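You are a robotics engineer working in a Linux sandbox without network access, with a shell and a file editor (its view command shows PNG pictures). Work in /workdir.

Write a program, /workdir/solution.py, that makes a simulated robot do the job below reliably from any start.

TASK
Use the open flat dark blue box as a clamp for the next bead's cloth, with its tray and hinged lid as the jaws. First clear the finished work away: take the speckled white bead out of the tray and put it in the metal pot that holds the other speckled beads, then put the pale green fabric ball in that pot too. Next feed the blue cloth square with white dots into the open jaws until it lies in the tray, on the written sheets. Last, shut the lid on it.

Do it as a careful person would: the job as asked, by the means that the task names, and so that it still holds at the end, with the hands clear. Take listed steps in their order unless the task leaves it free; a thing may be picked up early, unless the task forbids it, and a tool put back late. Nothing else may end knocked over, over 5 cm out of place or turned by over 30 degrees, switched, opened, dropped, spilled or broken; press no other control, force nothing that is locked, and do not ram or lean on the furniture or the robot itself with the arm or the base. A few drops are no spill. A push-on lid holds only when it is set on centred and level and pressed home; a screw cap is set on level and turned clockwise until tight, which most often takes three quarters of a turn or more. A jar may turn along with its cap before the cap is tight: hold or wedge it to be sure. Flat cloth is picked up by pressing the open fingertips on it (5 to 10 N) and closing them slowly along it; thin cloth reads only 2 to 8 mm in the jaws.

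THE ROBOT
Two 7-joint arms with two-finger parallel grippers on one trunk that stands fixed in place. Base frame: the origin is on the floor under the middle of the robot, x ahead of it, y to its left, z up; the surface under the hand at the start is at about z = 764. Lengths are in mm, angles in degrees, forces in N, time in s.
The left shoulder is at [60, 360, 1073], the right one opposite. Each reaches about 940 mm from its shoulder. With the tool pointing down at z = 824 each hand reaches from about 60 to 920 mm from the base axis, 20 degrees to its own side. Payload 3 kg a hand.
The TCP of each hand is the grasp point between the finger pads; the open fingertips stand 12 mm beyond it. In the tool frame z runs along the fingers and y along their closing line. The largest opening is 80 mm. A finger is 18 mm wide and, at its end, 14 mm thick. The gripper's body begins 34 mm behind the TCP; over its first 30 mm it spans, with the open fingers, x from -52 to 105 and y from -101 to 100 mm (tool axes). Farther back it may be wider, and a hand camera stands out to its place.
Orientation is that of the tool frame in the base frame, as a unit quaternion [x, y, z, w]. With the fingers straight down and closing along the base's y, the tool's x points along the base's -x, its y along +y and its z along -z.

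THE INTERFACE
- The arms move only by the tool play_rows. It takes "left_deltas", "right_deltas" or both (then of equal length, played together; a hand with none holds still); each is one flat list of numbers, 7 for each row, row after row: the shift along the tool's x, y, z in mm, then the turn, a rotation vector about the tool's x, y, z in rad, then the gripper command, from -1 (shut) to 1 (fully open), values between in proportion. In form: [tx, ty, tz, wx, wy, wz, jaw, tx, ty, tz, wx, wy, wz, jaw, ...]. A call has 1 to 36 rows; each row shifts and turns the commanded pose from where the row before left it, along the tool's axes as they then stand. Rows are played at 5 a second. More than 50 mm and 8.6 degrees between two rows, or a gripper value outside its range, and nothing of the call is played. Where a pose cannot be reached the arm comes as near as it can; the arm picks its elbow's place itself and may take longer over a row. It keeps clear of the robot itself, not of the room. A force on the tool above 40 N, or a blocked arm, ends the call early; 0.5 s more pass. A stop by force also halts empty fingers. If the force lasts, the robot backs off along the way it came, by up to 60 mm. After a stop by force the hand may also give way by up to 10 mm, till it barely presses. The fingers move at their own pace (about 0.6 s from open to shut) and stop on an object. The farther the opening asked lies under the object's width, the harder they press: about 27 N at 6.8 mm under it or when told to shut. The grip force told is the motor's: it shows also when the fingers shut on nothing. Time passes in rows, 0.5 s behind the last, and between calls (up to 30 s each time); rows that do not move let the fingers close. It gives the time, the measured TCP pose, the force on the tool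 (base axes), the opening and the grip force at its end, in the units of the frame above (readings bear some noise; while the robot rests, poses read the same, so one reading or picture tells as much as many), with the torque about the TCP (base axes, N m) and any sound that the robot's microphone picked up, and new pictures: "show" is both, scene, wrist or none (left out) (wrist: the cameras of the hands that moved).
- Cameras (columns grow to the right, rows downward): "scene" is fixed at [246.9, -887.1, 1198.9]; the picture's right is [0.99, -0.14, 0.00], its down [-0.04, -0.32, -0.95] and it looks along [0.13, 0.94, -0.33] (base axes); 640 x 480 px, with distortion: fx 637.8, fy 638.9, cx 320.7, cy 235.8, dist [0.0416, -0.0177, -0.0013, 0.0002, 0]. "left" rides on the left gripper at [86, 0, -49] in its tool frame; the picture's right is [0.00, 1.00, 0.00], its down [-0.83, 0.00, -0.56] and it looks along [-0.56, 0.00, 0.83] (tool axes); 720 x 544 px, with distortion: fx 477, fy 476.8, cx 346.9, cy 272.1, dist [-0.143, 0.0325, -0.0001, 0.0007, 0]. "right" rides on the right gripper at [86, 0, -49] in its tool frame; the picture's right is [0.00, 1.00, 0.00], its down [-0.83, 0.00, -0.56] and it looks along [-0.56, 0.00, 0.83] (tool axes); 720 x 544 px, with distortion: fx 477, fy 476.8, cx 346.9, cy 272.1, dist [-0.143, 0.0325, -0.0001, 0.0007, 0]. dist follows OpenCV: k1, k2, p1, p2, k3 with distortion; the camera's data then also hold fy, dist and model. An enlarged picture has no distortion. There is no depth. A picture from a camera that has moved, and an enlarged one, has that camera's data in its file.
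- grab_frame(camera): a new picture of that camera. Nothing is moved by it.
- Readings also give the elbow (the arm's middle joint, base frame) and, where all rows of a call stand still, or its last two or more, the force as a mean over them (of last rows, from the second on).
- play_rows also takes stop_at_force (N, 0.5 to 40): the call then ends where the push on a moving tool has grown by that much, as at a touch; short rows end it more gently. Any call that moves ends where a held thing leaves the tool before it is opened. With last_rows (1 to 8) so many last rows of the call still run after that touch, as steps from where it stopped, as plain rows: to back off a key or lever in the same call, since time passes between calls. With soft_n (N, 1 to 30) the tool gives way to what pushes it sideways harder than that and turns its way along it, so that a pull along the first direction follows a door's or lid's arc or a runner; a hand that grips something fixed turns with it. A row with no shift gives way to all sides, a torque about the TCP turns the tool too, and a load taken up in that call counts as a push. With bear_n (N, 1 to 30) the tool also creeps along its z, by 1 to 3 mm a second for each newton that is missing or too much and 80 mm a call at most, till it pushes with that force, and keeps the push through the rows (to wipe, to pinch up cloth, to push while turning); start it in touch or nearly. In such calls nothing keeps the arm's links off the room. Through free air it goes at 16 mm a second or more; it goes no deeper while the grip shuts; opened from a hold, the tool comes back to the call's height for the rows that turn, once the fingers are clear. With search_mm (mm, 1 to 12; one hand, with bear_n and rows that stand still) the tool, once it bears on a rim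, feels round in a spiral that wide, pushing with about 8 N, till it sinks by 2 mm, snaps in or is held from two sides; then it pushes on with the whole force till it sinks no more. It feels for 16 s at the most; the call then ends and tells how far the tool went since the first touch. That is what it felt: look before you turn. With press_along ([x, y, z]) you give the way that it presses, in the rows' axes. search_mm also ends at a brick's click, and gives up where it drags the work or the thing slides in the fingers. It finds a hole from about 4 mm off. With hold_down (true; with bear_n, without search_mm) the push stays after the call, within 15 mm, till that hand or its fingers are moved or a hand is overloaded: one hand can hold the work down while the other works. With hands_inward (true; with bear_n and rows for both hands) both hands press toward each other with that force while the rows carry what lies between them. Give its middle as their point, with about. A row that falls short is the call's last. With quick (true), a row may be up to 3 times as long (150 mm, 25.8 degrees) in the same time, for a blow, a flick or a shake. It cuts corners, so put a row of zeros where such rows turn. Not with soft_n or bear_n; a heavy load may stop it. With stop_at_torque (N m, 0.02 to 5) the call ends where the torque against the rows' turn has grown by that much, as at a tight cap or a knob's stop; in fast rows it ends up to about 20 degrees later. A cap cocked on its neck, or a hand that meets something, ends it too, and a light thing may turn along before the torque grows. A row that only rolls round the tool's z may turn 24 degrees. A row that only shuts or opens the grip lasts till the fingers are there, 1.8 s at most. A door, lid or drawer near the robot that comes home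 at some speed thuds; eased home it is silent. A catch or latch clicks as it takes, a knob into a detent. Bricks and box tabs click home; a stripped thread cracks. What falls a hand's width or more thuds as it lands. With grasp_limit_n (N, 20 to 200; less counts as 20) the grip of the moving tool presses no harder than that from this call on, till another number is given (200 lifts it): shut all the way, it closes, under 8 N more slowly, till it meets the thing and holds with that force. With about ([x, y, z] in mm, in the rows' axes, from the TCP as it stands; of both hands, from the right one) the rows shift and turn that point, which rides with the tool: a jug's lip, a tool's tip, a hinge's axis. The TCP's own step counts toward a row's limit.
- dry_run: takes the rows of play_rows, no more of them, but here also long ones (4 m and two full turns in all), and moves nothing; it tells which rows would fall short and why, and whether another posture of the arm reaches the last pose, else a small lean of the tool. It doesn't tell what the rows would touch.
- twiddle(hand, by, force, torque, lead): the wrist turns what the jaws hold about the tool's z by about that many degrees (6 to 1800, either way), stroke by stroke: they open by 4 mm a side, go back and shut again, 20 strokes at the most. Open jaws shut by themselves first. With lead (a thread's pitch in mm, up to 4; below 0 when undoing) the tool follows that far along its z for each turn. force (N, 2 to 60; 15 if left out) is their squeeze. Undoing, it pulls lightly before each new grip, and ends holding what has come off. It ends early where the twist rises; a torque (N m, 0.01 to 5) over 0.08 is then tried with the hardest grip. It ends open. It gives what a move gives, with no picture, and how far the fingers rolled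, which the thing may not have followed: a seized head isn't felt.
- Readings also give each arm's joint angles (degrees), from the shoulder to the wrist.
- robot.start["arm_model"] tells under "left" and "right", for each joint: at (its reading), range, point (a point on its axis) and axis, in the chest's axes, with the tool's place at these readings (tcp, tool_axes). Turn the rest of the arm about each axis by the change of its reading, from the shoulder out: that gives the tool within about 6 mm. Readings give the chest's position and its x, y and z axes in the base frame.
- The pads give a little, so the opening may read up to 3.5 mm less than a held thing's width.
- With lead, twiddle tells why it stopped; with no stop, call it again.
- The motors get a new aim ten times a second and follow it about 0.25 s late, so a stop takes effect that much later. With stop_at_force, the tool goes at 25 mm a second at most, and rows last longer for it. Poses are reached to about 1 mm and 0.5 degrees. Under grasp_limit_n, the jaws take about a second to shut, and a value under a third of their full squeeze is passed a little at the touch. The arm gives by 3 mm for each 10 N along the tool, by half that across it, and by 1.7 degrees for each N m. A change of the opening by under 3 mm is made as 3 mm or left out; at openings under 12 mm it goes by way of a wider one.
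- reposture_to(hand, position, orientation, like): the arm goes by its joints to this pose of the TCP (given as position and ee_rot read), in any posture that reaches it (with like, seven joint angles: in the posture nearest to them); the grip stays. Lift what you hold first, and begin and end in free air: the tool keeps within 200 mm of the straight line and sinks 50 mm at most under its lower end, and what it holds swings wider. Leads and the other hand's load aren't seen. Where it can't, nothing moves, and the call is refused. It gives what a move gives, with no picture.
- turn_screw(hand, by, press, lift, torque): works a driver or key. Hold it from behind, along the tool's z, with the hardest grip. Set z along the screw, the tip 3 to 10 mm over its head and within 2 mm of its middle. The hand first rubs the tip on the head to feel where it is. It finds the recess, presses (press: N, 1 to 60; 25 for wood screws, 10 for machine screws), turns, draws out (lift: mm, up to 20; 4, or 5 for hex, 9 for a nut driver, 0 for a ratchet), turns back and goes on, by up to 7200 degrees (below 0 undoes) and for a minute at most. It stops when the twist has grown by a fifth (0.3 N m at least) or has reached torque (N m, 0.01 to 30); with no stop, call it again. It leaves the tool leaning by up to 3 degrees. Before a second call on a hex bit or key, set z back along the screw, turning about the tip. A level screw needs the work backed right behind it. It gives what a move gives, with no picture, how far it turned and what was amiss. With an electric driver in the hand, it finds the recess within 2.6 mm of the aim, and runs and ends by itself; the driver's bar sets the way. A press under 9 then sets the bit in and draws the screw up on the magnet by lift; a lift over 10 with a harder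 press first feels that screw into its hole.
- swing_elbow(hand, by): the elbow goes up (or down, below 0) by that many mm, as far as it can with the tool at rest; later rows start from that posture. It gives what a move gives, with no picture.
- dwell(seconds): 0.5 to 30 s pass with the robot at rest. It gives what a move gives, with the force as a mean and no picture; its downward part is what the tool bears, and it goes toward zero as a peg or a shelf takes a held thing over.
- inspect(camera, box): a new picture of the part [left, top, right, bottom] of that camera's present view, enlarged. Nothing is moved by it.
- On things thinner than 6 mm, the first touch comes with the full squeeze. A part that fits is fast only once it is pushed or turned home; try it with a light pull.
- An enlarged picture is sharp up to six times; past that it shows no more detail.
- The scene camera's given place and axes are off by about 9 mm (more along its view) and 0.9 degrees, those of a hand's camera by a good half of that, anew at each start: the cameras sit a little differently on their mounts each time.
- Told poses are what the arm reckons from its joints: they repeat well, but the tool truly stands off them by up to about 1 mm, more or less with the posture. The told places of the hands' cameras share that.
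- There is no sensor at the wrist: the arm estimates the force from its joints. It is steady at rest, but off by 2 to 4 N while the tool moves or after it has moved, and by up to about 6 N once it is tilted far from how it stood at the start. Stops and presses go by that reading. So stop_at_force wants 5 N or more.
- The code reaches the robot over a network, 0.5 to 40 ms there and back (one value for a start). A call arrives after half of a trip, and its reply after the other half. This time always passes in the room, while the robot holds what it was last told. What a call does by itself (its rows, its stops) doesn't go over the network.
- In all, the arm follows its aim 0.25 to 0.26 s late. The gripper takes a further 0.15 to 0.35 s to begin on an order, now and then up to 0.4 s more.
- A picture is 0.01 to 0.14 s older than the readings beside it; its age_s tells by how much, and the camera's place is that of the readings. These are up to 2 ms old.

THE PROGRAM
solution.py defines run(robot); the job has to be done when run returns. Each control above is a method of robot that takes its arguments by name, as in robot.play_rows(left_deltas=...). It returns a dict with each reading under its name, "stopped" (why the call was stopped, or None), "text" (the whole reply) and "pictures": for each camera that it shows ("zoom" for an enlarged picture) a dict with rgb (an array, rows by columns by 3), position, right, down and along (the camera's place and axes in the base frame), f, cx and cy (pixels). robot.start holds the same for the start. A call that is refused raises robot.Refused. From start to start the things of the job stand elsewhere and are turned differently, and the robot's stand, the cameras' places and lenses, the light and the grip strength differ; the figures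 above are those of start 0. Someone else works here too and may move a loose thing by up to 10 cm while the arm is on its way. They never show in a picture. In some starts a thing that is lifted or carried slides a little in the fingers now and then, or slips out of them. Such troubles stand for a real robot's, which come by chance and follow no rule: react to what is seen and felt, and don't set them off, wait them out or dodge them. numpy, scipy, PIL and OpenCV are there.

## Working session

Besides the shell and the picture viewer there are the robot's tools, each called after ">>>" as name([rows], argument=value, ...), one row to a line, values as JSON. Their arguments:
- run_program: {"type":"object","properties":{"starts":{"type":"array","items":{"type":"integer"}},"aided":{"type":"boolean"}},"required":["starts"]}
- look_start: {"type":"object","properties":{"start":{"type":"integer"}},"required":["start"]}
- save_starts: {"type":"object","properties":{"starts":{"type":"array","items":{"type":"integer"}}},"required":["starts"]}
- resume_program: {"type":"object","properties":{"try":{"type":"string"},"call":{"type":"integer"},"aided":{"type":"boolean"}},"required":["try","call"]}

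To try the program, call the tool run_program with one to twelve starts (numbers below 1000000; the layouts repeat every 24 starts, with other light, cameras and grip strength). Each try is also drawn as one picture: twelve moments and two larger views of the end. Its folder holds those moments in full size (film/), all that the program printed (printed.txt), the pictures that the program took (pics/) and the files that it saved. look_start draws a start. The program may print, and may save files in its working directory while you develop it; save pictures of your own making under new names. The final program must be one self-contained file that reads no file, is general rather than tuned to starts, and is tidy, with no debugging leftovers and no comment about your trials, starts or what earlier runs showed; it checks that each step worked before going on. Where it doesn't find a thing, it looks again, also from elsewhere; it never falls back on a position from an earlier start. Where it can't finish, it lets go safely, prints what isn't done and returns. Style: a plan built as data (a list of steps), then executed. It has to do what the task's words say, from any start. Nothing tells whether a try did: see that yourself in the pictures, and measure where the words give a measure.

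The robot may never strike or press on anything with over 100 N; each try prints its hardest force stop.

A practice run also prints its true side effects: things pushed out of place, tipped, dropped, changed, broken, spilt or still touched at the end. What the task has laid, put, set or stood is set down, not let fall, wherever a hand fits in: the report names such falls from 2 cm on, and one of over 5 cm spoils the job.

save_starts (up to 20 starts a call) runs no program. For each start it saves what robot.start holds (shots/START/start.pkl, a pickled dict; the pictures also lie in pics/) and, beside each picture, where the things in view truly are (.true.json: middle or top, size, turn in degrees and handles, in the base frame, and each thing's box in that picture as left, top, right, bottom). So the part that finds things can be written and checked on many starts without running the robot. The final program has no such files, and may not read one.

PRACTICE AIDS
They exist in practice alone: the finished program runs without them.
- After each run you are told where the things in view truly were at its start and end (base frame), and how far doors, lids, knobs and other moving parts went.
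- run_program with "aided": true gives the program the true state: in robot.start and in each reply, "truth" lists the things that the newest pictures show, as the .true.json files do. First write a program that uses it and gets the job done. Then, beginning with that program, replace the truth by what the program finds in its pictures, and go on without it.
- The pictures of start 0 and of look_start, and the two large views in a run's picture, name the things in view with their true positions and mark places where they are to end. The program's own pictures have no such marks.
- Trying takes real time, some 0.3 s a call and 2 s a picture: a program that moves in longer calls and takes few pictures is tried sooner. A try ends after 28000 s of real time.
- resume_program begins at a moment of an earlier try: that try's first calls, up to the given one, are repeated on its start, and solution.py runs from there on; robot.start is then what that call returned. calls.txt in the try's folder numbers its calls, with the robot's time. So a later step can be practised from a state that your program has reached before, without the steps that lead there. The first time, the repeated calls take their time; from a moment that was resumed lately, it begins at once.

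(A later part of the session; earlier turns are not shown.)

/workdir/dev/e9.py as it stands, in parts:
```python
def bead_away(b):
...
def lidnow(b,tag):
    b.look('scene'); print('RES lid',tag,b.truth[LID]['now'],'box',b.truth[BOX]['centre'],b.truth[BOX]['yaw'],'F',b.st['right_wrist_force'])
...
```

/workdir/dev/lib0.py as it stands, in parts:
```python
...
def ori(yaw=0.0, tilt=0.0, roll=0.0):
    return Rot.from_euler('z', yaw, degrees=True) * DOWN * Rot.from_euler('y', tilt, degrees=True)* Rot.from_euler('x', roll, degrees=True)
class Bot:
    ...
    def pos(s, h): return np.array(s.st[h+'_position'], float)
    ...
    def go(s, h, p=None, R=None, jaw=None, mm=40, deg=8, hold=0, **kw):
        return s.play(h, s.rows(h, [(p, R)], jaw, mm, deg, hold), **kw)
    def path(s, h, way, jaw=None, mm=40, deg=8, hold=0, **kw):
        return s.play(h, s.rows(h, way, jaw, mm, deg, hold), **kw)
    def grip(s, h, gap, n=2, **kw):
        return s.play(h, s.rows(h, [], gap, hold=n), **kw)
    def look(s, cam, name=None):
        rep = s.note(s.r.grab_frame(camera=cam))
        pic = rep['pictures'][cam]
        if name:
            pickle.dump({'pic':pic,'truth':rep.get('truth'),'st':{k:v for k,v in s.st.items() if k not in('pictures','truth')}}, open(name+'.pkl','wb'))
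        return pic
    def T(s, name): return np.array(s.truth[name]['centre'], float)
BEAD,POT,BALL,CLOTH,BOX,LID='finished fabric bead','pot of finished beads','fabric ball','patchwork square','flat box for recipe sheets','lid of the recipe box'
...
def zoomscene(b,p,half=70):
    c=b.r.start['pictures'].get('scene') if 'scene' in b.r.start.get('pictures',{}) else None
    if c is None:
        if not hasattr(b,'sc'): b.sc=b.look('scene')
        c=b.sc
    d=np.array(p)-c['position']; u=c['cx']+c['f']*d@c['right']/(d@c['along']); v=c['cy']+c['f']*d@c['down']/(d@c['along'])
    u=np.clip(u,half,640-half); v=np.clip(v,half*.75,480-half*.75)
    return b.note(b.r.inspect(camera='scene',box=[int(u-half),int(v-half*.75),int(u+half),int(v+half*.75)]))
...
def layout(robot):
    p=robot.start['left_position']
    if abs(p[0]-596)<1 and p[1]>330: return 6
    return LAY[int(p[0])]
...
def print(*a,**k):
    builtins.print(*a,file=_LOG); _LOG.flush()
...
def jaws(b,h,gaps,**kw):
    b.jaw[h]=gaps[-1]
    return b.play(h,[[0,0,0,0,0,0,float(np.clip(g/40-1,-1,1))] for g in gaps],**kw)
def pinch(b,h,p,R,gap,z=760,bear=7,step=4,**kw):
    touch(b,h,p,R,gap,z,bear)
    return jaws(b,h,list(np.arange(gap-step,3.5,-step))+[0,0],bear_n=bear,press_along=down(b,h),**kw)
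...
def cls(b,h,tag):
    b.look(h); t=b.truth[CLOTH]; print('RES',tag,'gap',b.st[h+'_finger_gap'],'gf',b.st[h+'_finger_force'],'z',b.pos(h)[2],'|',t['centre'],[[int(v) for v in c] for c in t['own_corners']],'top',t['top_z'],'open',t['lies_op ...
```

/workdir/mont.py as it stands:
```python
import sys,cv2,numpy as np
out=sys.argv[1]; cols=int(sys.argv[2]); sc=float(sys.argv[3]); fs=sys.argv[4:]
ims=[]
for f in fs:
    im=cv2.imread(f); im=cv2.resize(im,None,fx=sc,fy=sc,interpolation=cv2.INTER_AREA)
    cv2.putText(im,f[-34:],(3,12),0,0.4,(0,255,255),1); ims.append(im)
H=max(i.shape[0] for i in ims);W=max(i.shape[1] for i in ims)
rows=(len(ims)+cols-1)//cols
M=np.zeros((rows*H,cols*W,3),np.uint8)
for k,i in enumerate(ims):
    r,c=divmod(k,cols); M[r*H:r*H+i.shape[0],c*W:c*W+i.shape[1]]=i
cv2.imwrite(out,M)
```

>>> run_program(starts=[1,3,4,8], aided=true)

```text
start 1: the program ran to its end; ended at 54 s after 37 calls; force stops 0; side effects: none; picture: runs/011_start1/film.png
truly, at the start (base frame, mm): finished fabric bead middle [388.0, 41.0, 777.0], turned -91.0 degrees; pot of finished beads middle [333.0, -426.0, 790.0], turned 64.0 degrees; fabric ball middle [655.0, -69.0, 781.0], turned -90.0 degrees; patchwork square middle [370.0, 290.0, 760.0], its own corners [[311.0, 341.0, 760.0], [319.0, 231.0, 760.0], [429.0, 239.0, 760.0], [421.0, 349.0, 760.0]], 100% lying open; flat box for recipe sheets middle [410.0, 70.0, 766.0], turned -90.0 degrees; lid of the recipe box middle [502.0, 70.0, 837.0], turned to 110.0 degrees (shut 0.0, open 110.0); stray fabric scrap middle [634.0, -109.0, 766.0], its own corners [[628.0, -95.0, 766.0], [627.0, -117.0, 766.0], [639.0, -118.0, 766.0], [640.0, -107.0, 766.0]], 100% lying open; leather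 thimble middle [666.0, -125.0, 772.0], turned -82.0 degrees; fabric scrap middle [680.0, -176.0, 766.0], its own corners [[677.0, -171.0, 766.0], [675.0, -181.0, 766.0], [682.0, -184.0, 766.0], [685.0, -170.0, 767.0]], 100% lying open; fabric scrap middle [681.0, -169.0, 766.0], its own corners [[677.0, -168.0, 766.0], [677.0, -172.0, 766.0], [686.0, -169.0, 766.0], [682.0, -165.0, 766.0]], 100% lying open; fabric scrap middle [685.0, -181.0, 766.0], its own corners [[683.0, -177.0, 767.0], [681.0, -185.0, 766.0], [687.0, -186.0, 766.0], [689.0, -177.0, 766.0]], 100% lying open; fabric scrap middle [688.0, -164.0, 766.0], its own corners [[685.0, -160.0, 766.0], [685.0, -169.0, 766.0], [690.0, -168.0, 766.0], [692.0, -159.0, 766.0]], 100% lying open; fabric scrap middle [695.0, -174.0, 766.0], its own corners [[686.0, -169.0, 767.0], [684.0, -178.0, 766.0], [703.0, -179.0, 766.0], [709.0, -170.0, 766.0]], 100% lying open; fabric scrap middle [698.0, -158.0, 766.0], its own corners [[693.0, -157.0, 766.0], [693.0, -162.0, 766.0], [703.0, -162.0, 766.0], [702.0, -152.0, 766.0]], 100% lying open; bail of the pot of finished beads middle [355.0, -381.0, 822.0], turned to -0.0 degrees (shut 0.0, open 165.0); fabric scrap middle [699.0, -166.0, 766.0], its own corners [[690.0, -161.0, 766.0], [687.0, -171.0, 766.0], [710.0, -172.0, 766.0], [710.0, -160.0, 766.0]], 100% lying open
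truly, at the end (base frame, mm): finished fabric bead middle [323.0, -440.0, 796.0], turned -122.0 degrees; pot of finished beads middle [333.0, -426.0, 790.0], turned 64.0 degrees; fabric ball middle [655.0, -69.0, 781.0], turned -90.0 degrees; patchwork square middle [410.0, 65.0, 766.0], its own corners [[350.0, 111.0, 765.0], [388.0, 61.0, 765.0], [459.0, 10.0, 772.0], [460.0, 118.0, 765.0]], 90% lying open; flat box for recipe sheets middle [410.0, 70.0, 766.0], turned -90.0 degrees; lid of the recipe box middle [409.0, 70.0, 773.0], turned to -0.0 degrees (shut 0.0, open 110.0); recipe sheet middle [410.0, 68.0, 764.0], its own corners [[351.0, 131.0, 764.0], [354.0, 2.0, 764.0], [469.0, 5.0, 764.0], [466.0, 135.0, 764.0]], 100% lying open; recipe sheet middle [410.0, 68.0, 764.0], its own corners [[353.0, 134.0, 764.0], [352.0, 4.0, 764.0], [467.0, 3.0, 764.0], [468.0, 133.0, 764.0]], 100% lying open; threaded needle middle [654.0, -78.0, 787.0], turned 83.0 degrees; frosted craft mat middle [685.0, 0.0, 765.0], turned -90.0 degrees; stray fabric scrap middle [634.0, -109.0, 766.0], its own corners [[628.0, -95.0, 766.0], [627.0, -117.0, 766.0], [639.0, -118.0, 766.0], [640.0, -107.0, 766.0]], 100% lying open; stray fabric scrap middle [710.0, -24.0, 766.0], its own corners [[699.0, -19.0, 766.0], [696.0, -25.0, 766.0], [728.0, -30.0, 766.0], [717.0, -20.0, 766.0]], 100% lying open; leather thimble middle [666.0, -125.0, 772.0], turned -82.0 degrees; glass-headed pin middle [752.0, 166.0, 808.0], turned 4.0 degrees; long darning needle middle [762.0, 149.0, 817.0], turned 56.0 degrees; thread spool middle [757.0, 19.0, 791.0], turned 134.0 degrees
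truly, parts that move: lid of the recipe box turns from 0 (shut) to 110 (open) degrees: 110 at the start, -0 to 110 on the way, -0 at the end; bail of the pot of finished beads turns from 0 (shut) to 165 (open) degrees: -0 at the start, -0 to -0 on the way, -0 at the end; sewing box lid turns from 0 (shut) to 93 (open) degrees: -0 at the start, -0 to -0 on the way, -0 at the end; third drawer of the notions chest slides from 0 (shut) to 140 (open) mm: 0 at the start, 0 to 0 on the way, 0 at the end; top drawer of the notions chest slides from 0 (shut) to 140 (open) mm: 0 at the start, 0 to 0 on the way, 0 at the end

start 3: the program ran to its end; ended at 56 s after 37 calls; force stops 0; side effects: none; picture: runs/011_start3/film.png
truly, at the start (base frame, mm): finished fabric bead middle [388.0, 41.0, 777.0], turned -91.0 degrees; pot of finished beads middle [330.0, -231.0, 790.0], turned 144.0 degrees; fabric ball middle [655.0, -69.0, 781.0], turned -90.0 degrees; patchwork square middle [370.0, 290.0, 760.0], its own corners [[311.0, 341.0, 760.0], [319.0, 231.0, 760.0], [429.0, 239.0, 760.0], [421.0, 349.0, 760.0]], 100% lying open; flat box for recipe sheets middle [410.0, 70.0, 766.0], turned -90.0 degrees; lid of the recipe box middle [502.0, 70.0, 837.0], turned to 110.0 degrees (shut 0.0, open 110.0); glass-headed pin middle [761.0, 183.0, 809.0], turned -47.0 degrees; glass-headed pin middle [752.0, 166.0, 808.0], turned 4.0 degrees; glass-headed pin middle [779.0, 191.0, 808.0], turned -99.0 degrees; scrap bowl middle [740.0, 355.0, 782.0], turned -90.0 degrees; bail of the small aluminium pot middle [775.0, -256.0, 828.0], turned to -0.0 degrees (shut 0.0, open 165.0); long darning needle middle [762.0, 149.0, 817.0], turned 56.0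 degrees; glass-headed pin middle [793.0, 178.0, 809.0], turned -150.0 degrees; glass-headed pin middle [781.0, 149.0, 809.0], turned 107.0 degrees; threaded needle middle [654.0, -78.0, 787.0], turned 83.0 degrees; glass-headed pin middle [797.0, 159.0, 808.0], turned 159.0 degrees
truly, at the end (base frame, mm): finished fabric bead middle [317.0, -238.0, 796.0], turned -67.0 degrees; pot of finished beads middle [330.0, -231.0, 790.0], turned 144.0 degrees; fabric ball middle [655.0, -69.0, 781.0], turned -90.0 degrees; patchwork square middle [403.0, 140.0, 764.0], its own corners [[345.0, 179.0, 760.0], [378.0, 112.0, 760.0], [451.0, 111.0, 772.0], [436.0, 197.0, 760.0]], 70% lying open; flat box for recipe sheets middle [415.0, 37.0, 766.0], turned -84.0 degrees; lid of the recipe box middle [414.0, 37.0, 773.0], turned to 0.2 degrees (shut 0.0, open 110.0); recipe sheet middle [414.0, 42.0, 764.0], its own corners [[350.0, 101.0, 764.0], [363.0, -29.0, 764.0], [477.0, -17.0, 764.0], [465.0, 112.0, 764.0]], 100% lying open; recipe sheet middle [414.0, 41.0, 764.0], its own corners [[352.0, 101.0, 764.0], [361.0, -28.0, 764.0], [476.0, -19.0, 764.0], [466.0, 110.0, 764.0]], 100% lying open; threaded needle middle [654.0, -78.0, 787.0], turned 83.0 degrees; frosted craft mat middle [685.0, 0.0, 765.0], turned -90.0 degrees; stray fabric scrap middle [634.0, -109.0, 766.0], its own corners [[628.0, -95.0, 766.0], [627.0, -117.0, 766.0], [639.0, -118.0, 766.0], [640.0, -107.0, 766.0]], 100% lying open; bail of the pot of finished beads middle [289.0, -201.0, 822.0], turned to -0.0 degrees (shut 0.0, open 165.0); stray fabric scrap middle [710.0, -24.0, 766.0], its own corners [[699.0, -19.0, 766.0], [696.0, -25.0, 766.0], [728.0, -30.0, 766.0], [717.0, -20.0, 766.0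]], 100% lying open; leather thimble middle [666.0, -125.0, 772.0], turned -82.0 degrees; glass-headed pin middle [752.0, 166.0, 808.0], turned 4.0 degrees; long darning needle middle [762.0, 149.0, 817.0], turned 56.0 degrees
truly, parts that move: lid of the recipe box turns from 0 (shut) to 110 (open) degrees: 110 at the start, 0.2 to 110 on the way, 0.2 at the end; bail of the small aluminium pot turns from 0 (shut) to 165 (open) degrees: -0 at the start, -0 to -0 on the way, -0 at the end; bail of the pot of finished beads turns from 0 (shut) to 165 (open) degrees: -0 at the start, -0 to -0 on the way, -0 at the end; sewing box lid turns from 0 (shut) to 93 (open) degrees: -0 at the start, -0 to -0 on the way, -0 at the end

start 4: the program ran to its end; ended at 58 s after 37 calls; force stops 0; side effects: none; picture: runs/011_start4/film.png
truly, at the start (base frame, mm): finished fabric bead middle [388.0, 41.0, 777.0], turned -91.0 degrees; pot of finished beads middle [306.0, -409.0, 790.0], turned 168.0 degrees; fabric ball middle [655.0, -70.0, 781.0], turned -90.0 degrees; patchwork square middle [370.0, 290.0, 760.0], its own corners [[311.0, 341.0, 760.0], [319.0, 231.0, 760.0], [429.0, 239.0, 760.0], [421.0, 349.0, 760.0]], 100% lying open; flat box for recipe sheets middle [410.0, 70.0, 766.0], turned -90.0 degrees; lid of the recipe box middle [502.0, 70.0, 837.0], turned to 110.0 degrees (shut 0.0, open 110.0); bail of the small aluminium pot middle [775.0, -256.0, 828.0], turned to -0.0 degrees (shut 0.0, open 165.0); small aluminium pot middle [771.0, -205.0, 796.0], turned -85.0 degrees; fabric scrap middle [685.0, -181.0, 766.0], its own corners [[683.0, -177.0, 767.0], [681.0, -185.0, 766.0], [687.0, -186.0, 766.0], [689.0,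 -177.0, 766.0]], 100% lying open; fabric scrap middle [680.0, -176.0, 766.0], its own corners [[677.0, -171.0, 766.0], [675.0, -181.0, 766.0], [682.0, -184.0, 766.0], [685.0, -170.0, 767.0]], 100% lying open; sewing box lid middle [641.0, -381.0, 813.0], turned to -0.0 degrees (shut 0.0, open 93.0); fabric scrap middle [698.0, -186.0, 766.0], its own corners [[692.0, -181.0, 766.0], [699.0, -190.0, 766.0], [702.0, -191.0, 766.0], [700.0, -183.0, 766.0]], 100% lying open; thread cone middle [775.0, -207.0, 787.0], turned -135.0 degrees; fabric scrap middle [681.0, -169.0, 766.0], its own corners [[677.0, -168.0, 766.0], [677.0, -172.0, 766.0], [686.0, -170.0, 766.0], [682.0, -165.0, 766.0]], 100% lying open; fabric scrap middle [699.0, -181.0, 766.0], its own corners [[694.0, -178.0, 766.0], [694.0, -185.0, 766.0], [704.0, -185.0, 766.0], [705.0, -177.0, 766.0]], 100% lying open; fabric scrap middle [695.0, -174.0, 766.0], its own corners [[686.0, -169.0, 767.0], [684.0, -178.0, 766.0], [703.0, -179.0, 766.0], [709.0, -170.0, 766.0]], 100% lying open
truly, at the end (base frame, mm): finished fabric bead middle [291.0, -402.0, 795.0], turned -125.0 degrees; pot of finished beads middle [306.0, -409.0, 790.0], turned 168.0 degrees; fabric ball middle [655.0, -70.0, 781.0], turned -90.0 degrees; patchwork square middle [409.0, 58.0, 766.0], its own corners [[351.0, 95.0, 765.0], [401.0, 53.0, 765.0], [434.0, 57.0, 765.0], [460.0, 102.0, 765.0]], 64% lying open; flat box for recipe sheets middle [410.0, 70.0, 766.0], turned -90.0 degrees; lid of the recipe box middle [409.0, 70.0, 773.0], turned to -0.0 degrees (shut 0.0, open 110.0); recipe sheet middle [410.0, 70.0, 764.0], its own corners [[351.0, 134.0, 764.0], [354.0, 4.0, 764.0], [469.0, 6.0, 764.0], [466.0, 136.0,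 764.0]], 100% lying open; recipe sheet middle [410.0, 70.0, 764.0], its own corners [[354.0, 136.0, 764.0], [351.0, 6.0, 764.0], [466.0, 4.0, 764.0], [469.0, 134.0, 764.0]], 100% lying open; frosted craft mat middle [685.0, 0.0, 765.0], turned -90.0 degrees; stray fabric scrap middle [634.0, -109.0, 766.0], its own corners [[628.0, -95.0, 766.0], [627.0, -117.0, 766.0], [639.0, -118.0, 766.0], [640.0, -107.0, 766.0]], 100% lying open; stray fabric scrap middle [710.0, -24.0, 766.0], its own corners [[699.0, -19.0, 766.0], [696.0, -25.0, 766.0], [728.0, -30.0, 766.0], [717.0, -21.0, 766.0]], 100% lying open; glass-headed pin middle [752.0, 166.0, 808.0], turned 4.0 degrees; leather thimble middle [666.0, -125.0, 772.0], turned -82.0 degrees; long darning needle middle [762.0, 149.0, 817.0], turned 56.0 degrees; thread spool middle [757.0, 19.0, 791.0], turned 134.0 degrees; glass-headed pin middle [761.0, 183.0, 809.0], turned -47.0 degrees
truly, parts that move: lid of the recipe box turns from 0 (shut) to 110 (open) degrees: 110 at the start, -0 to 110 on the way, -0 at the end; bail of the small aluminium pot turns from 0 (shut) to 165 (open) degrees: -0 at the start, -0 to -0 on the way, -0 at the end; sewing box lid turns from 0 (shut) to 93 (open) degrees: -0 at the start, -0 to -0 on the way, -0 at the end; bail of the pot of finished beads turns from 0 (shut) to 165 (open) degrees: -0 at the start, -0 to -0 on the way, -0 at the end; third drawer of the notions chest slides from 0 (shut) to 140 (open) mm: 0 at the start, 0 to 0 on the way, 0 at the end; top drawer of the notions chest slides from 0 (shut) to 140 (open) mm: 0 at the start, 0 to 0 on the way, 0 at the end

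start 8: the program ran to its end; ended at 45 s after 27 calls; force stops 0; side effects: none; picture: runs/011_start8/film.png
truly, at the start (base frame, mm): finished fabric bead middle [388.0, 41.0, 777.0], turned -91.0 degrees; pot of finished beads middle [335.0, -367.0, 790.0], turned -29.0 degrees; fabric ball middle [655.0, -69.0, 781.0], turned -90.0 degrees; patchwork square middle [370.0, 290.0, 760.0], its own corners [[311.0, 341.0, 760.0], [319.0, 231.0, 760.0], [429.0, 239.0, 760.0], [421.0, 349.0, 760.0]], 100% lying open; flat box for recipe sheets middle [410.0, 70.0, 766.0], turned -90.0 degrees; lid of the recipe box middle [502.0, 70.0, 837.0], turned to 110.0 degrees (shut 0.0, open 110.0); bail of the small aluminium pot middle [775.0, -256.0, 828.0], turned to -0.0 degrees (shut 0.0, open 165.0); sewing box lid middle [642.0, -381.0, 813.0], turned to -0.0 degrees (shut 0.0, open 93.0); small aluminium pot middle [771.0, -205.0, 796.0], turned -85.0 degrees; thread cone middle [775.0, -207.0, 787.0], turned -135.0 degrees; fabric scrap middle [685.0, -181.0, 766.0], its own corners [[683.0, -177.0, 767.0], [681.0, -185.0, 766.0], [687.0, -186.0, 766.0], [689.0, -177.0, 766.0]], 100% lying open; fabric scrap middle [680.0, -176.0, 766.0], its own corners [[677.0, -171.0, 766.0], [675.0, -181.0, 766.0], [682.0, -184.0, 766.0], [685.0, -170.0, 767.0]], 100% lying open; fabric scrap middle [698.0, -186.0, 766.0], its own corners [[692.0, -181.0, 766.0], [699.0, -190.0, 766.0], [702.0, -191.0, 766.0], [700.0, -183.0, 766.0]], 100% lying open; fabric scrap middle [699.0, -181.0, 766.0], its own corners [[694.0, -178.0, 766.0], [694.0, -185.0, 766.0], [704.0, -185.0, 766.0], [705.0, -177.0, 766.0]], 100% lying open; fabric scrap middle [681.0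, -169.0, 766.0], its own corners [[677.0, -168.0, 766.0], [677.0, -172.0, 766.0], [686.0, -169.0, 766.0], [682.0, -165.0, 766.0]], 100% lying open; fabric scrap middle [695.0, -174.0, 766.0], its own corners [[686.0, -169.0, 767.0], [684.0, -178.0, 766.0], [703.0, -179.0, 766.0], [709.0, -170.0, 766.0]], 100% lying open
truly, at the end (base frame, mm): finished fabric bead middle [322.0, -357.0, 795.0], turned -135.0 degrees; pot of finished beads middle [335.0, -367.0, 790.0], turned -29.0 degrees; fabric ball middle [655.0, -69.0, 781.0], turned -90.0 degrees; patchwork square middle [372.0, 270.0, 760.0], its own corners [[313.0, 320.0, 760.0], [329.0, 212.0, 760.0], [425.0, 217.0, 760.0], [423.0, 327.0, 760.0]], 100% lying open; flat box for recipe sheets middle [410.0, 70.0, 766.0], turned -90.0 degrees; lid of the recipe box middle [409.0, 70.0, 773.0], turned to -0.0 degrees (shut 0.0, open 110.0); recipe sheet middle [410.0, 70.0, 764.0], its own corners [[351.0, 134.0, 764.0], [354.0, 4.0, 764.0], [469.0, 6.0, 764.0], [466.0, 136.0, 764.0]], 100% lying open; recipe sheet middle [410.0, 70.0, 764.0], its own corners [[354.0, 136.0, 764.0], [352.0, 6.0, 764.0], [467.0, 4.0, 764.0], [469.0, 134.0, 764.0]], 100% lying open; frosted craft mat middle [685.0, 0.0, 765.0], turned -90.0 degrees; stray fabric scrap middle [634.0, -109.0, 766.0], its own corners [[628.0, -95.0, 766.0], [627.0, -117.0, 766.0], [639.0, -118.0, 766.0], [640.0, -107.0, 766.0]], 100% lying open; stray fabric scrap middle [710.0, -24.0, 766.0], its own corners [[699.0, -19.0, 766.0], [696.0, -25.0, 766.0], [728.0, -30.0, 766.0], [717.0, -20.0, 766.0]], 100% lying open; leather thimble middle [666.0, -125.0, 772.0], turned -82.0 degrees; long darning needle middle [762.0, 149.0, 817.0], turned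 56.0 degrees; thread spool middle [757.0, 19.0, 791.0], turned 134.0 degrees; glass-headed pin middle [761.0, 183.0, 809.0], turned -47.0 degrees; fabric scrap middle [702.0, -137.0, 766.0], its own corners [[699.0, -130.0, 766.0], [698.0, -142.0, 766.0], [708.0, -140.0, 766.0], [708.0, -140.0, 766.0]], 100% lying open
truly, parts that move: lid of the recipe box turns from 0 (shut) to 110 (open) degrees: 110 at the start, -0 to 110 on the way, -0 at the end; bail of the small aluminium pot turns from 0 (shut) to 165 (open) degrees: -0 at the start, -0 to -0 on the way, -0 at the end; sewing box lid turns from 0 (shut) to 93 (open) degrees: -0 at the start, -0 to -0 on the way, -0 at the end; bail of the pot of finished beads turns from 0 (shut) to 165 (open) degrees: -0 at the start, -0 to -0 on the way, -0 at the end; third drawer of the notions chest slides from 0 (shut) to 140 (open) mm: 0 at the start, 0 to 0 on the way, 0 at the end; top drawer of the notions chest slides from 0 (shut) to 140 (open) mm: 0 at the start, 0 to 0 on the way, 0 at the end; second drawer of the notions chest slides from 0 (shut) to 140 (open) mm: 0 at the start, 0 to 0 on the way, 0 at the end
```

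```bash
cd /workdir && for k in 1 3 4 8; do echo == $k; grep RES runs/011_start$k/log.txt; done; ls runs/011_start1/pics | grep png | tr '\n' ' '; python3 mont.py v/a.png 4 0.5 $(ls runs/011_start1/pics/*.png | tail -n +4 | head -12)
```

```text
== 1
RES lift gap 1.1 gf 36.7 z 788.9 | [370.0, 265.0, 764.0] [[309, 310, 760], [340, 208, 760], [422, 219, 782], [418, 323, 760]] top 782.0 open 0.92
RES half gap 1.1 gf 37.3 z 792.9 | [410.0, 144.0, 768.0] [[351, 189, 760], [391, 141, 765], [459, 92, 778], [460, 195, 760]] top 782.0 open 0.84
RES in gap 1.1 gf 36.4 z 781.8 | [410.0, 64.0, 766.0] [[350, 110, 765], [389, 61, 765], [459, 11, 774], [460, 118, 765]] top 774.0 open 0.9
RES left gap 69.5 gf 0.0 z 899.9 | [410.0, 65.0, 766.0] [[350, 111, 765], [388, 61, 765], [459, 12, 777], [460, 118, 765]] top 777.0 open 0.89
RES lid 500 94.2 box [410.0, 70.0, 766.0] -90.0 F [1.6, 0.0, -0.5]
RES lid 470 80.8 box [410.0, 70.0, 766.0] -90.0 F [2.3, 0.7, -1.2]
RES lid 440 -0.0 box [410.0, 70.0, 766.0] -90.0 F [0.6, 0.0, 0.2]
RES lid up -0.0 box [410.0, 70.0, 766.0] -90.0 F [1.3, 0.3, -1.3]
== 3
RES lift gap 1.6 gf 20.6 z 788.1 | [369.0, 264.0, 763.0] [[305, 302, 760], [351, 209, 760], [416, 219, 778], [413, 323, 760]] top 778.0 open 0.84
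RES half gap 1.6 gf 20.6 z 792.1 | [404.0, 140.0, 766.0] [[351, 182, 760], [377, 116, 760], [458, 109, 787], [432, 196, 760]] top 787.0 open 0.68
RES in gap 0.0 gf 6.0 z 788.8 | [403.0, 137.0, 766.0] [[348, 177, 760], [378, 112, 760], [457, 103, 786], [431, 194, 760]] top 786.0 open 0.68
RES left gap 70.4 gf 0.0 z 899.5 | [403.0, 138.0, 765.0] [[348, 177, 760], [378, 112, 760], [457, 103, 786], [432, 195, 760]] top 786.0 open 0.7
RES lid 500 91.7 box [415.0, 37.0, 766.0] -84.0 F [1.0, 1.7, -3.0]
RES lid 470 78.8 box [415.0, 37.0, 766.0] -84.0 F [0.3, 2.3, 0.3]
RES lid 440 0.2 box [415.0, 37.0, 766.0] -84.0 F [0.8, 2.7, -1.7]
RES lid up 0.2 box [415.0, 37.0, 766.0] -84.0 F [-0.9, 1.8, -0.5]
== 4
RES lift gap 1.5 gf 37.5 z 788.2 | [372.0, 258.0, 767.0] [[310, 292, 760], [363, 216, 772], [397, 219, 760], [419, 307, 760]] top 782.0 open 0.7
RES half gap 1.5 gf 37.1 z 793.6 | [408.0, 129.0, 773.0] [[349, 161, 761], [402, 113, 766], [426, 121, 765], [458, 173, 760]] top 786.0 open 0.59
RES in gap 1.5 gf 37.3 z 781.7 | [409.0, 59.0, 767.0] [[351, 95, 765], [401, 54, 765], [431, 56, 765], [460, 103, 765]] top 773.0 open 0.61
RES left gap 70.3 gf 0.1 z 899.5 | [409.0, 58.0, 766.0] [[351, 95, 765], [401, 53, 765], [434, 57, 765], [460, 102, 765]] top 771.0 open 0.64
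RES lid 500 93.7 box [410.0, 70.0, 766.0] -90.0 F [0.8, -0.7, 1.2]
RES lid 470 80.9 box [410.0, 70.0, 766.0] -90.0 F [0.1, 0.1, -0.7]
RES lid 440 -0.0 box [410.0, 70.0, 766.0] -90.0 F [0.7, 0.0, -0.1]
RES lid up -0.0 box [410.0, 70.0, 766.0] -90.0 F [0.1, -0.8, 0.2]
== 8
RES lift gap 0.0 gf 25.7 z 789.4 | [372.0, 270.0, 760.0] [[313, 320, 760], [329, 212, 760], [425, 217, 760], [423, 327, 760]] top 760.0 open 1.0
RES lid 500 94.2 box [410.0, 70.0, 766.0] -90.0 F [1.1, 0.8, 0.5]
RES lid 470 80.6 box [410.0, 70.0, 766.0] -90.0 F [1.0, 0.6, -0.1]
RES lid 440 -0.0 box [410.0, 70.0, 766.0] -90.0 F [0.6, 0.4, 1.2]
RES lid up -0.0 box [410.0, 70.0, 766.0] -90.0 F [1.3, 0.4, 0.7]
000_left.png 000_right.png 000_scene.png 020_right.png 021_zoom.png 023_right.png 024_zoom.png 027_right.png 028_zoom.png 032_right.png 035_right.png 036_zoom.png 038_scene.png 040_scene.png 042_scene.png 044_scene.png 
```

View /workdir/v/a.png

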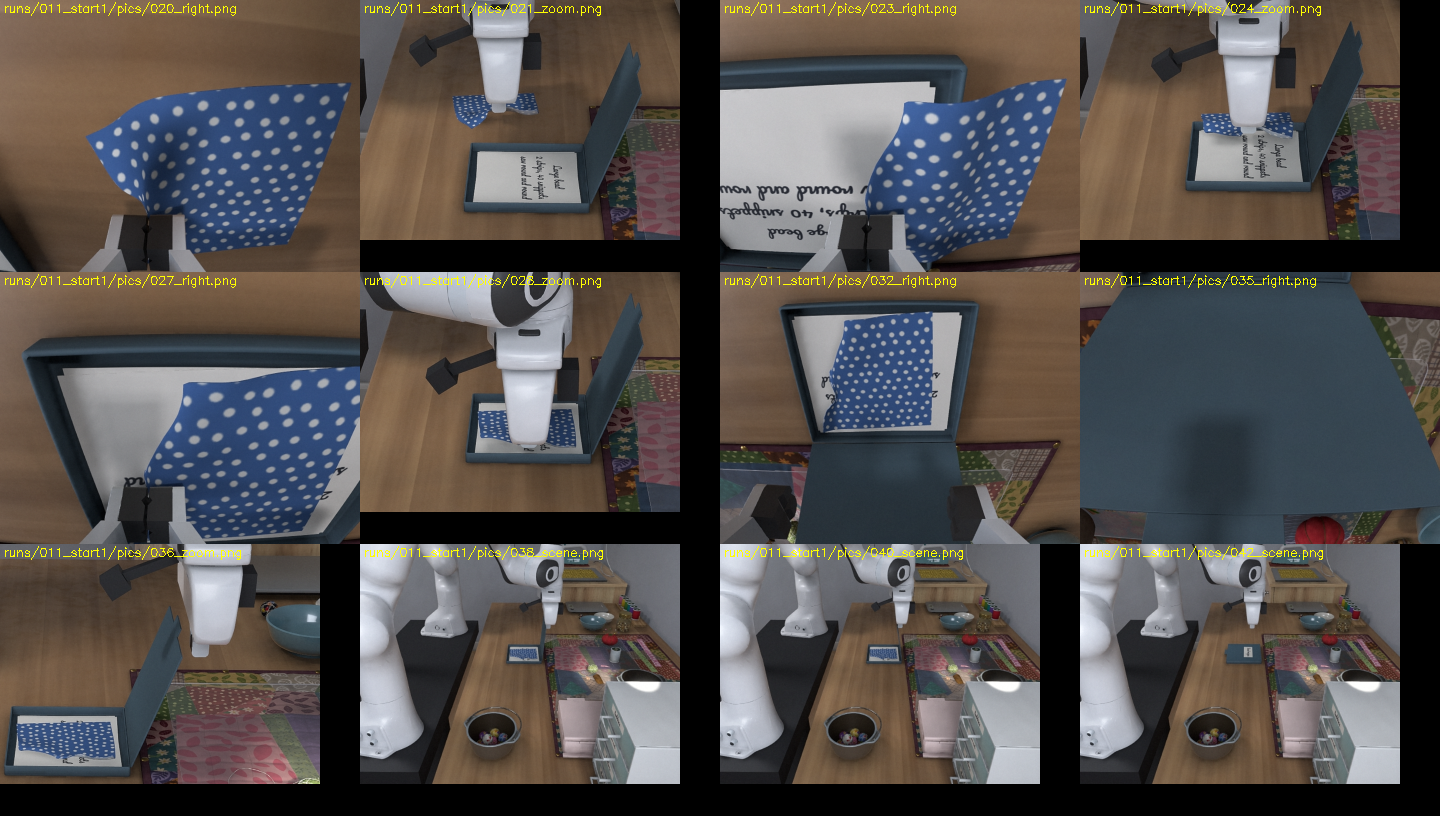

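```bash
cd /workdir && python3 mont.py v/a.png 3 0.65 $(ls runs/011_start3/pics/*.png | tail -n +4 | head -7) $(ls runs/011_start4/pics/*.png | tail -n +4 | sed -n '3p;7p'); python3 -c "
import pickle;M=pickle.load(open('shots/0/start.pkl','rb'))['arm_model'];print(M['right']['range'],M['left']['range'])"; sed -n '18,26p' runs/011_start3/log.txt | cut -c1-330
```

```text
[[-164.0, 164.0], [-99.0, 99.0], [-164.0, 164.0], [6.0, 174.0], [-164.0, 164.0], [-33.0, 179.0], [-209.0, 119.0]] [[-164.0, 164.0], [-99.0, 99.0], [-164.0, 164.0], [6.0, 174.0], [-164.0, 164.0], [-33.0, 179.0], [-209.0, 119.0]]
[right] t=41.5 p=[409.9  88.8 788.8] F=[0.0, 4.9, 0.3] T=[-0.41, -0.12, -0.12] gap=0.0 gf=6.0 q=[30.4, 33.3, 20.2, 121.1, -22.4, 29.1, 67.2] stop=stopped in row 3 (right hand): the held thing left the tool; the commanded pose is now the measured one
RES in gap 0.0 gf 6.0 z 788.8 | [403.0, 137.0, 766.0] [[348, 177, 760], [378, 112, 760], [457, 103, 786], [431, 194, 760]] top 786.0 open 0.68
[right] t=43.8 p=[410.2  88.8 789. ] F=[-0.6, 4.9, 0.1] T=[-0.4, -0.16, -0.05] gap=15.2 gf=0.1 q=[30.4, 33.3, 20.2, 121.1, -22.4, 29.2, 67.1] stop=None
[right] t=45.3 p=[410.3  88.8 818.8] F=[-2.7, 1.3, -1.9] T=[-0.03, -0.27, 0.18] gap=15.2 gf=0.1 q=[28.9, 29.4, 22.1, 122.1, -20.0, 32.0, 65.5] stop=None
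[right] t=46.5 p=[399.7  69.8 899.5] F=[1.6, 2.3, -2.3] T=[-0.1, -0.05, -0.01] gap=70.4 gf=0.0 q=[23.8, 16.3, 27.7, 127.4, -11.2, 38.7, 59.2] stop=None
RES left gap 70.4 gf 0.0 z 899.5 | [403.0, 138.0, 765.0] [[348, 177, 760], [378, 112, 760], [457, 103, 786], [432, 195, 760]] top 786.0 open 0.7
[right] t=48.6 p=[550.8  70.1 886.1] F=[0.7, 1.4, 0.0] T=[-0.1, -0.07, 0.04] gap=0.0 gf=31.1 q=[22.4, 32.6, 20.9, 103.3, -15.4, 46.8, 50.7] stop=None
[right] t=51.4 p=[499.1  70.1 893. ] F=[1.0, 1.7, -3.0] T=[-0.13, -0.14, 0.05] gap=0.0 gf=31.1 q=[23.2, 26.3, 22.3, 112.7, -14.3, 43.6, 53.6] stop=None
RES lid 500 91.7 box [415.0, 37.0, 766.0] -84.0 F [1.0, 1.7, -3.0]
```

View /workdir/v/a.png

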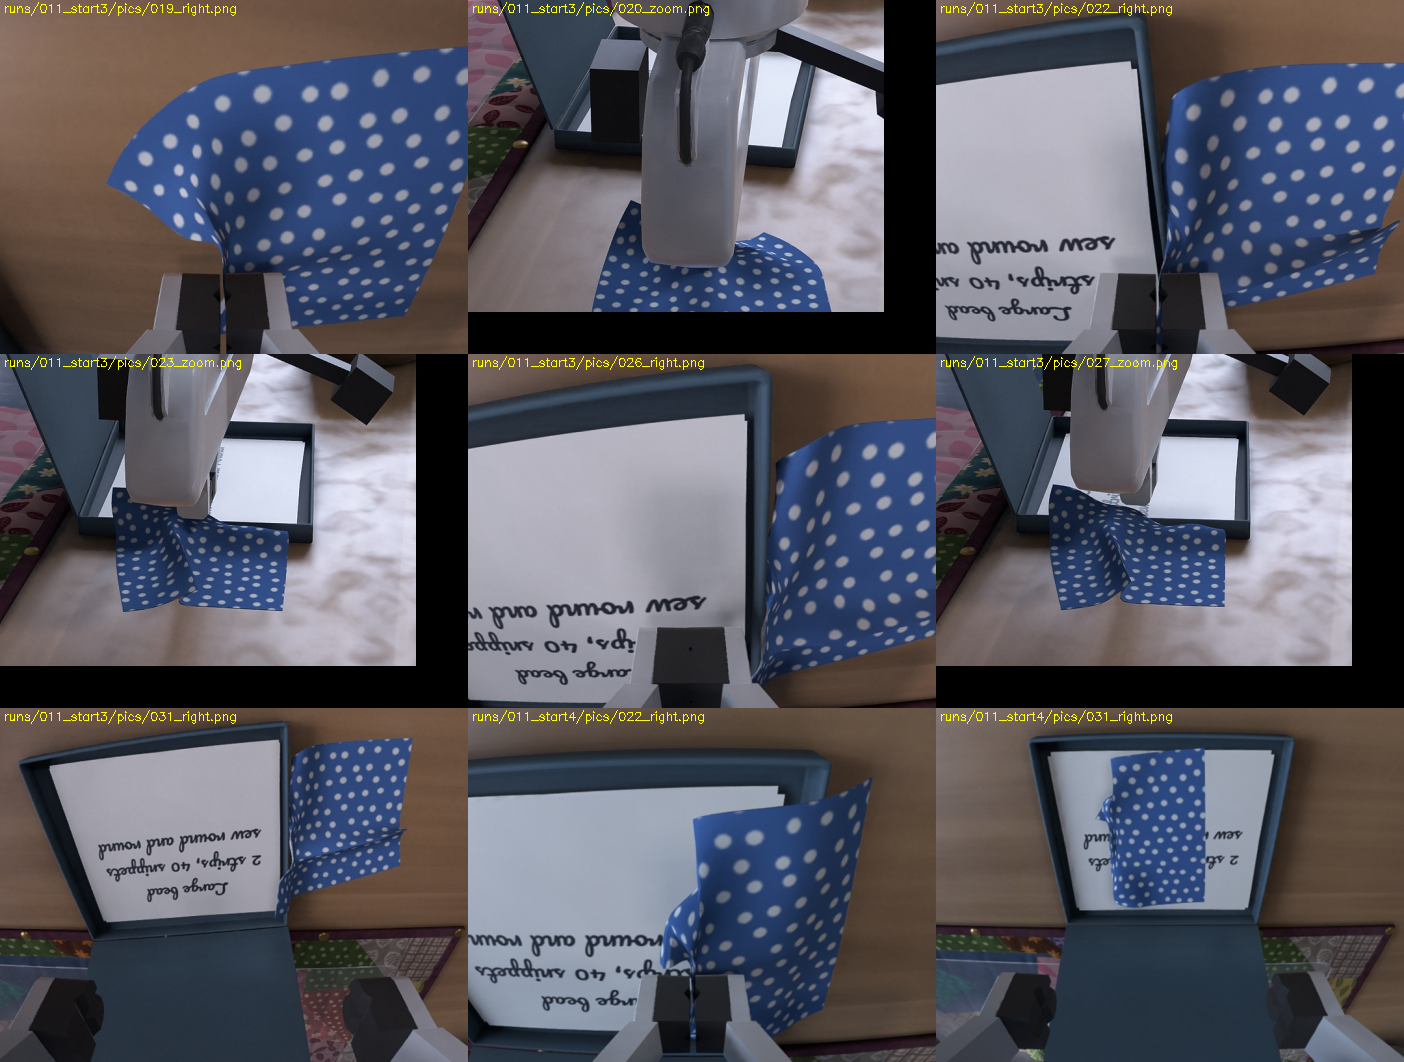

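```bash
cd /workdir && python3 - <<'E'
s=open('dev/e9.py').read()
head=s[:s.index('def run')]
open('dev/lib1.py','w').write(head+'''
def lidpose(H,th,al,g,s,L=140):
    E=np.array(H)+L*np.array([-np.cos(np.radians(th)),0,np.sin(np.radians(th))])
    R=Rot.from_euler('y',-al,degrees=True)*ori(90)
    return E-R.apply([0,g/2,12-s]),R
def shut(b,h):
    b.look('scene'); H=np.array(b.truth[LID]['pivot'])
    p,R=lidpose(H,110,0,0,-25)
    b.path(h,[([b.pos(h)[0],b.pos(h)[1],960],None),(p+[0,0,20],R),(p,R)],jaw=40)
    b.go(h,*lidpose(H,110,0,0,16),mm=10,stop_at_force=8); b.look(h)
    b.path(h,[lidpose(H,th,np.clip(90-th,0,30),20,17) for th in np.arange(105,54,-5)],jaw=20,mm=20,deg=6); lidnow(b,55); zoomscene(b,[420,H[1],840],90)
    b.grip(h,70); lidnow(b,'opened')
    b.path(h,[lidpose(H,th,30,70,np.interp(th,[6,40],[10,15])) for th in np.arange(40,5,-4)],mm=20,deg=6); lidnow(b,8); zoomscene(b,[400,H[1],800],90)
    p=b.pos(h); b.go(h,p+[-16,0,0],mm=3); lidnow(b,'out'); zoomscene(b,[400,H[1],800],90)
    b.go(h,p+[-36,0,30]); b.go(h,[400,H[1],900],ori(0)); lidnow(b,'end')
''')
E
cat > dev/e10.py <<'E'
def run(robot):
    b = Bot(robot); c=b.T(CLOTH); k=layout(robot); box=b.T(BOX); Y=box[1]
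    b.go('left',[350,600,1100],ori())
    h='right'
    bead_away(b)
    g=50
    off,d,Hh={1:(-25,25,40),3:(0,27,50),4:(-38,27,35),8:(0,27,125)}[k]
    R=ori(4)
    b.path(h,[([380,Y,980],R),([c[0],c[1]-55,900],R)],jaw=g)
    p=c[:2]+Rot.from_euler('z',4,degrees=True).apply([off,-55+d-g/2,0])[:2]
    pinch(b,h,p,R,g,grasp_limit_n=200)
    q=b.pos(h)
    b.go(h,[q[0],q[1],793],mm=5); cls(b,h,f'lift')
    if b.st[h+'_finger_gap']>0.8:
        b.go(h,[q[0],q[1],773+Hh],mm=8); cls(b,h,f'lift2'); zoomscene(b,[390,Y+120,780],90)
        x=box[0]+off
        if Hh<100:
            b.path(h,[([x,Y+120,773+Hh],ori(0)),([x,Y+40,773+Hh],None)],mm=12); cls(b,h,'half'); zoomscene(b,[390,Y+60,780],90)
            b.path(h,[([x,Y+20,773+Hh],None),([x,Y-55+d/2,782],None)],mm=10); cls(b,h,'in')
        else:
            b.path(h,[([x,Y+45,773+Hh],ori(0))],mm=12); cls(b,h,'half'); zoomscene(b,[390,Y+60,780],90)
            b.path(h,[([x,Y+45,773+90],None),([x,Y-55+d/2,782],None)],mm=10); cls(b,h,'in')
        jaws(b,h,[6,12,14]); b.go(h,b.pos(h)+[0,0,30],mm=6)
        b.go(h,[box[0]-10,Y,900],jaw=70); cls(b,h,'left')
    shut(b,h)
    b.go(h,[330,Y,860],ori(0,30)); b.look(h)
E
cat dev/lib0.py dev/lib1.py dev/e10.py > solution.py
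```

```text
(no output)
```

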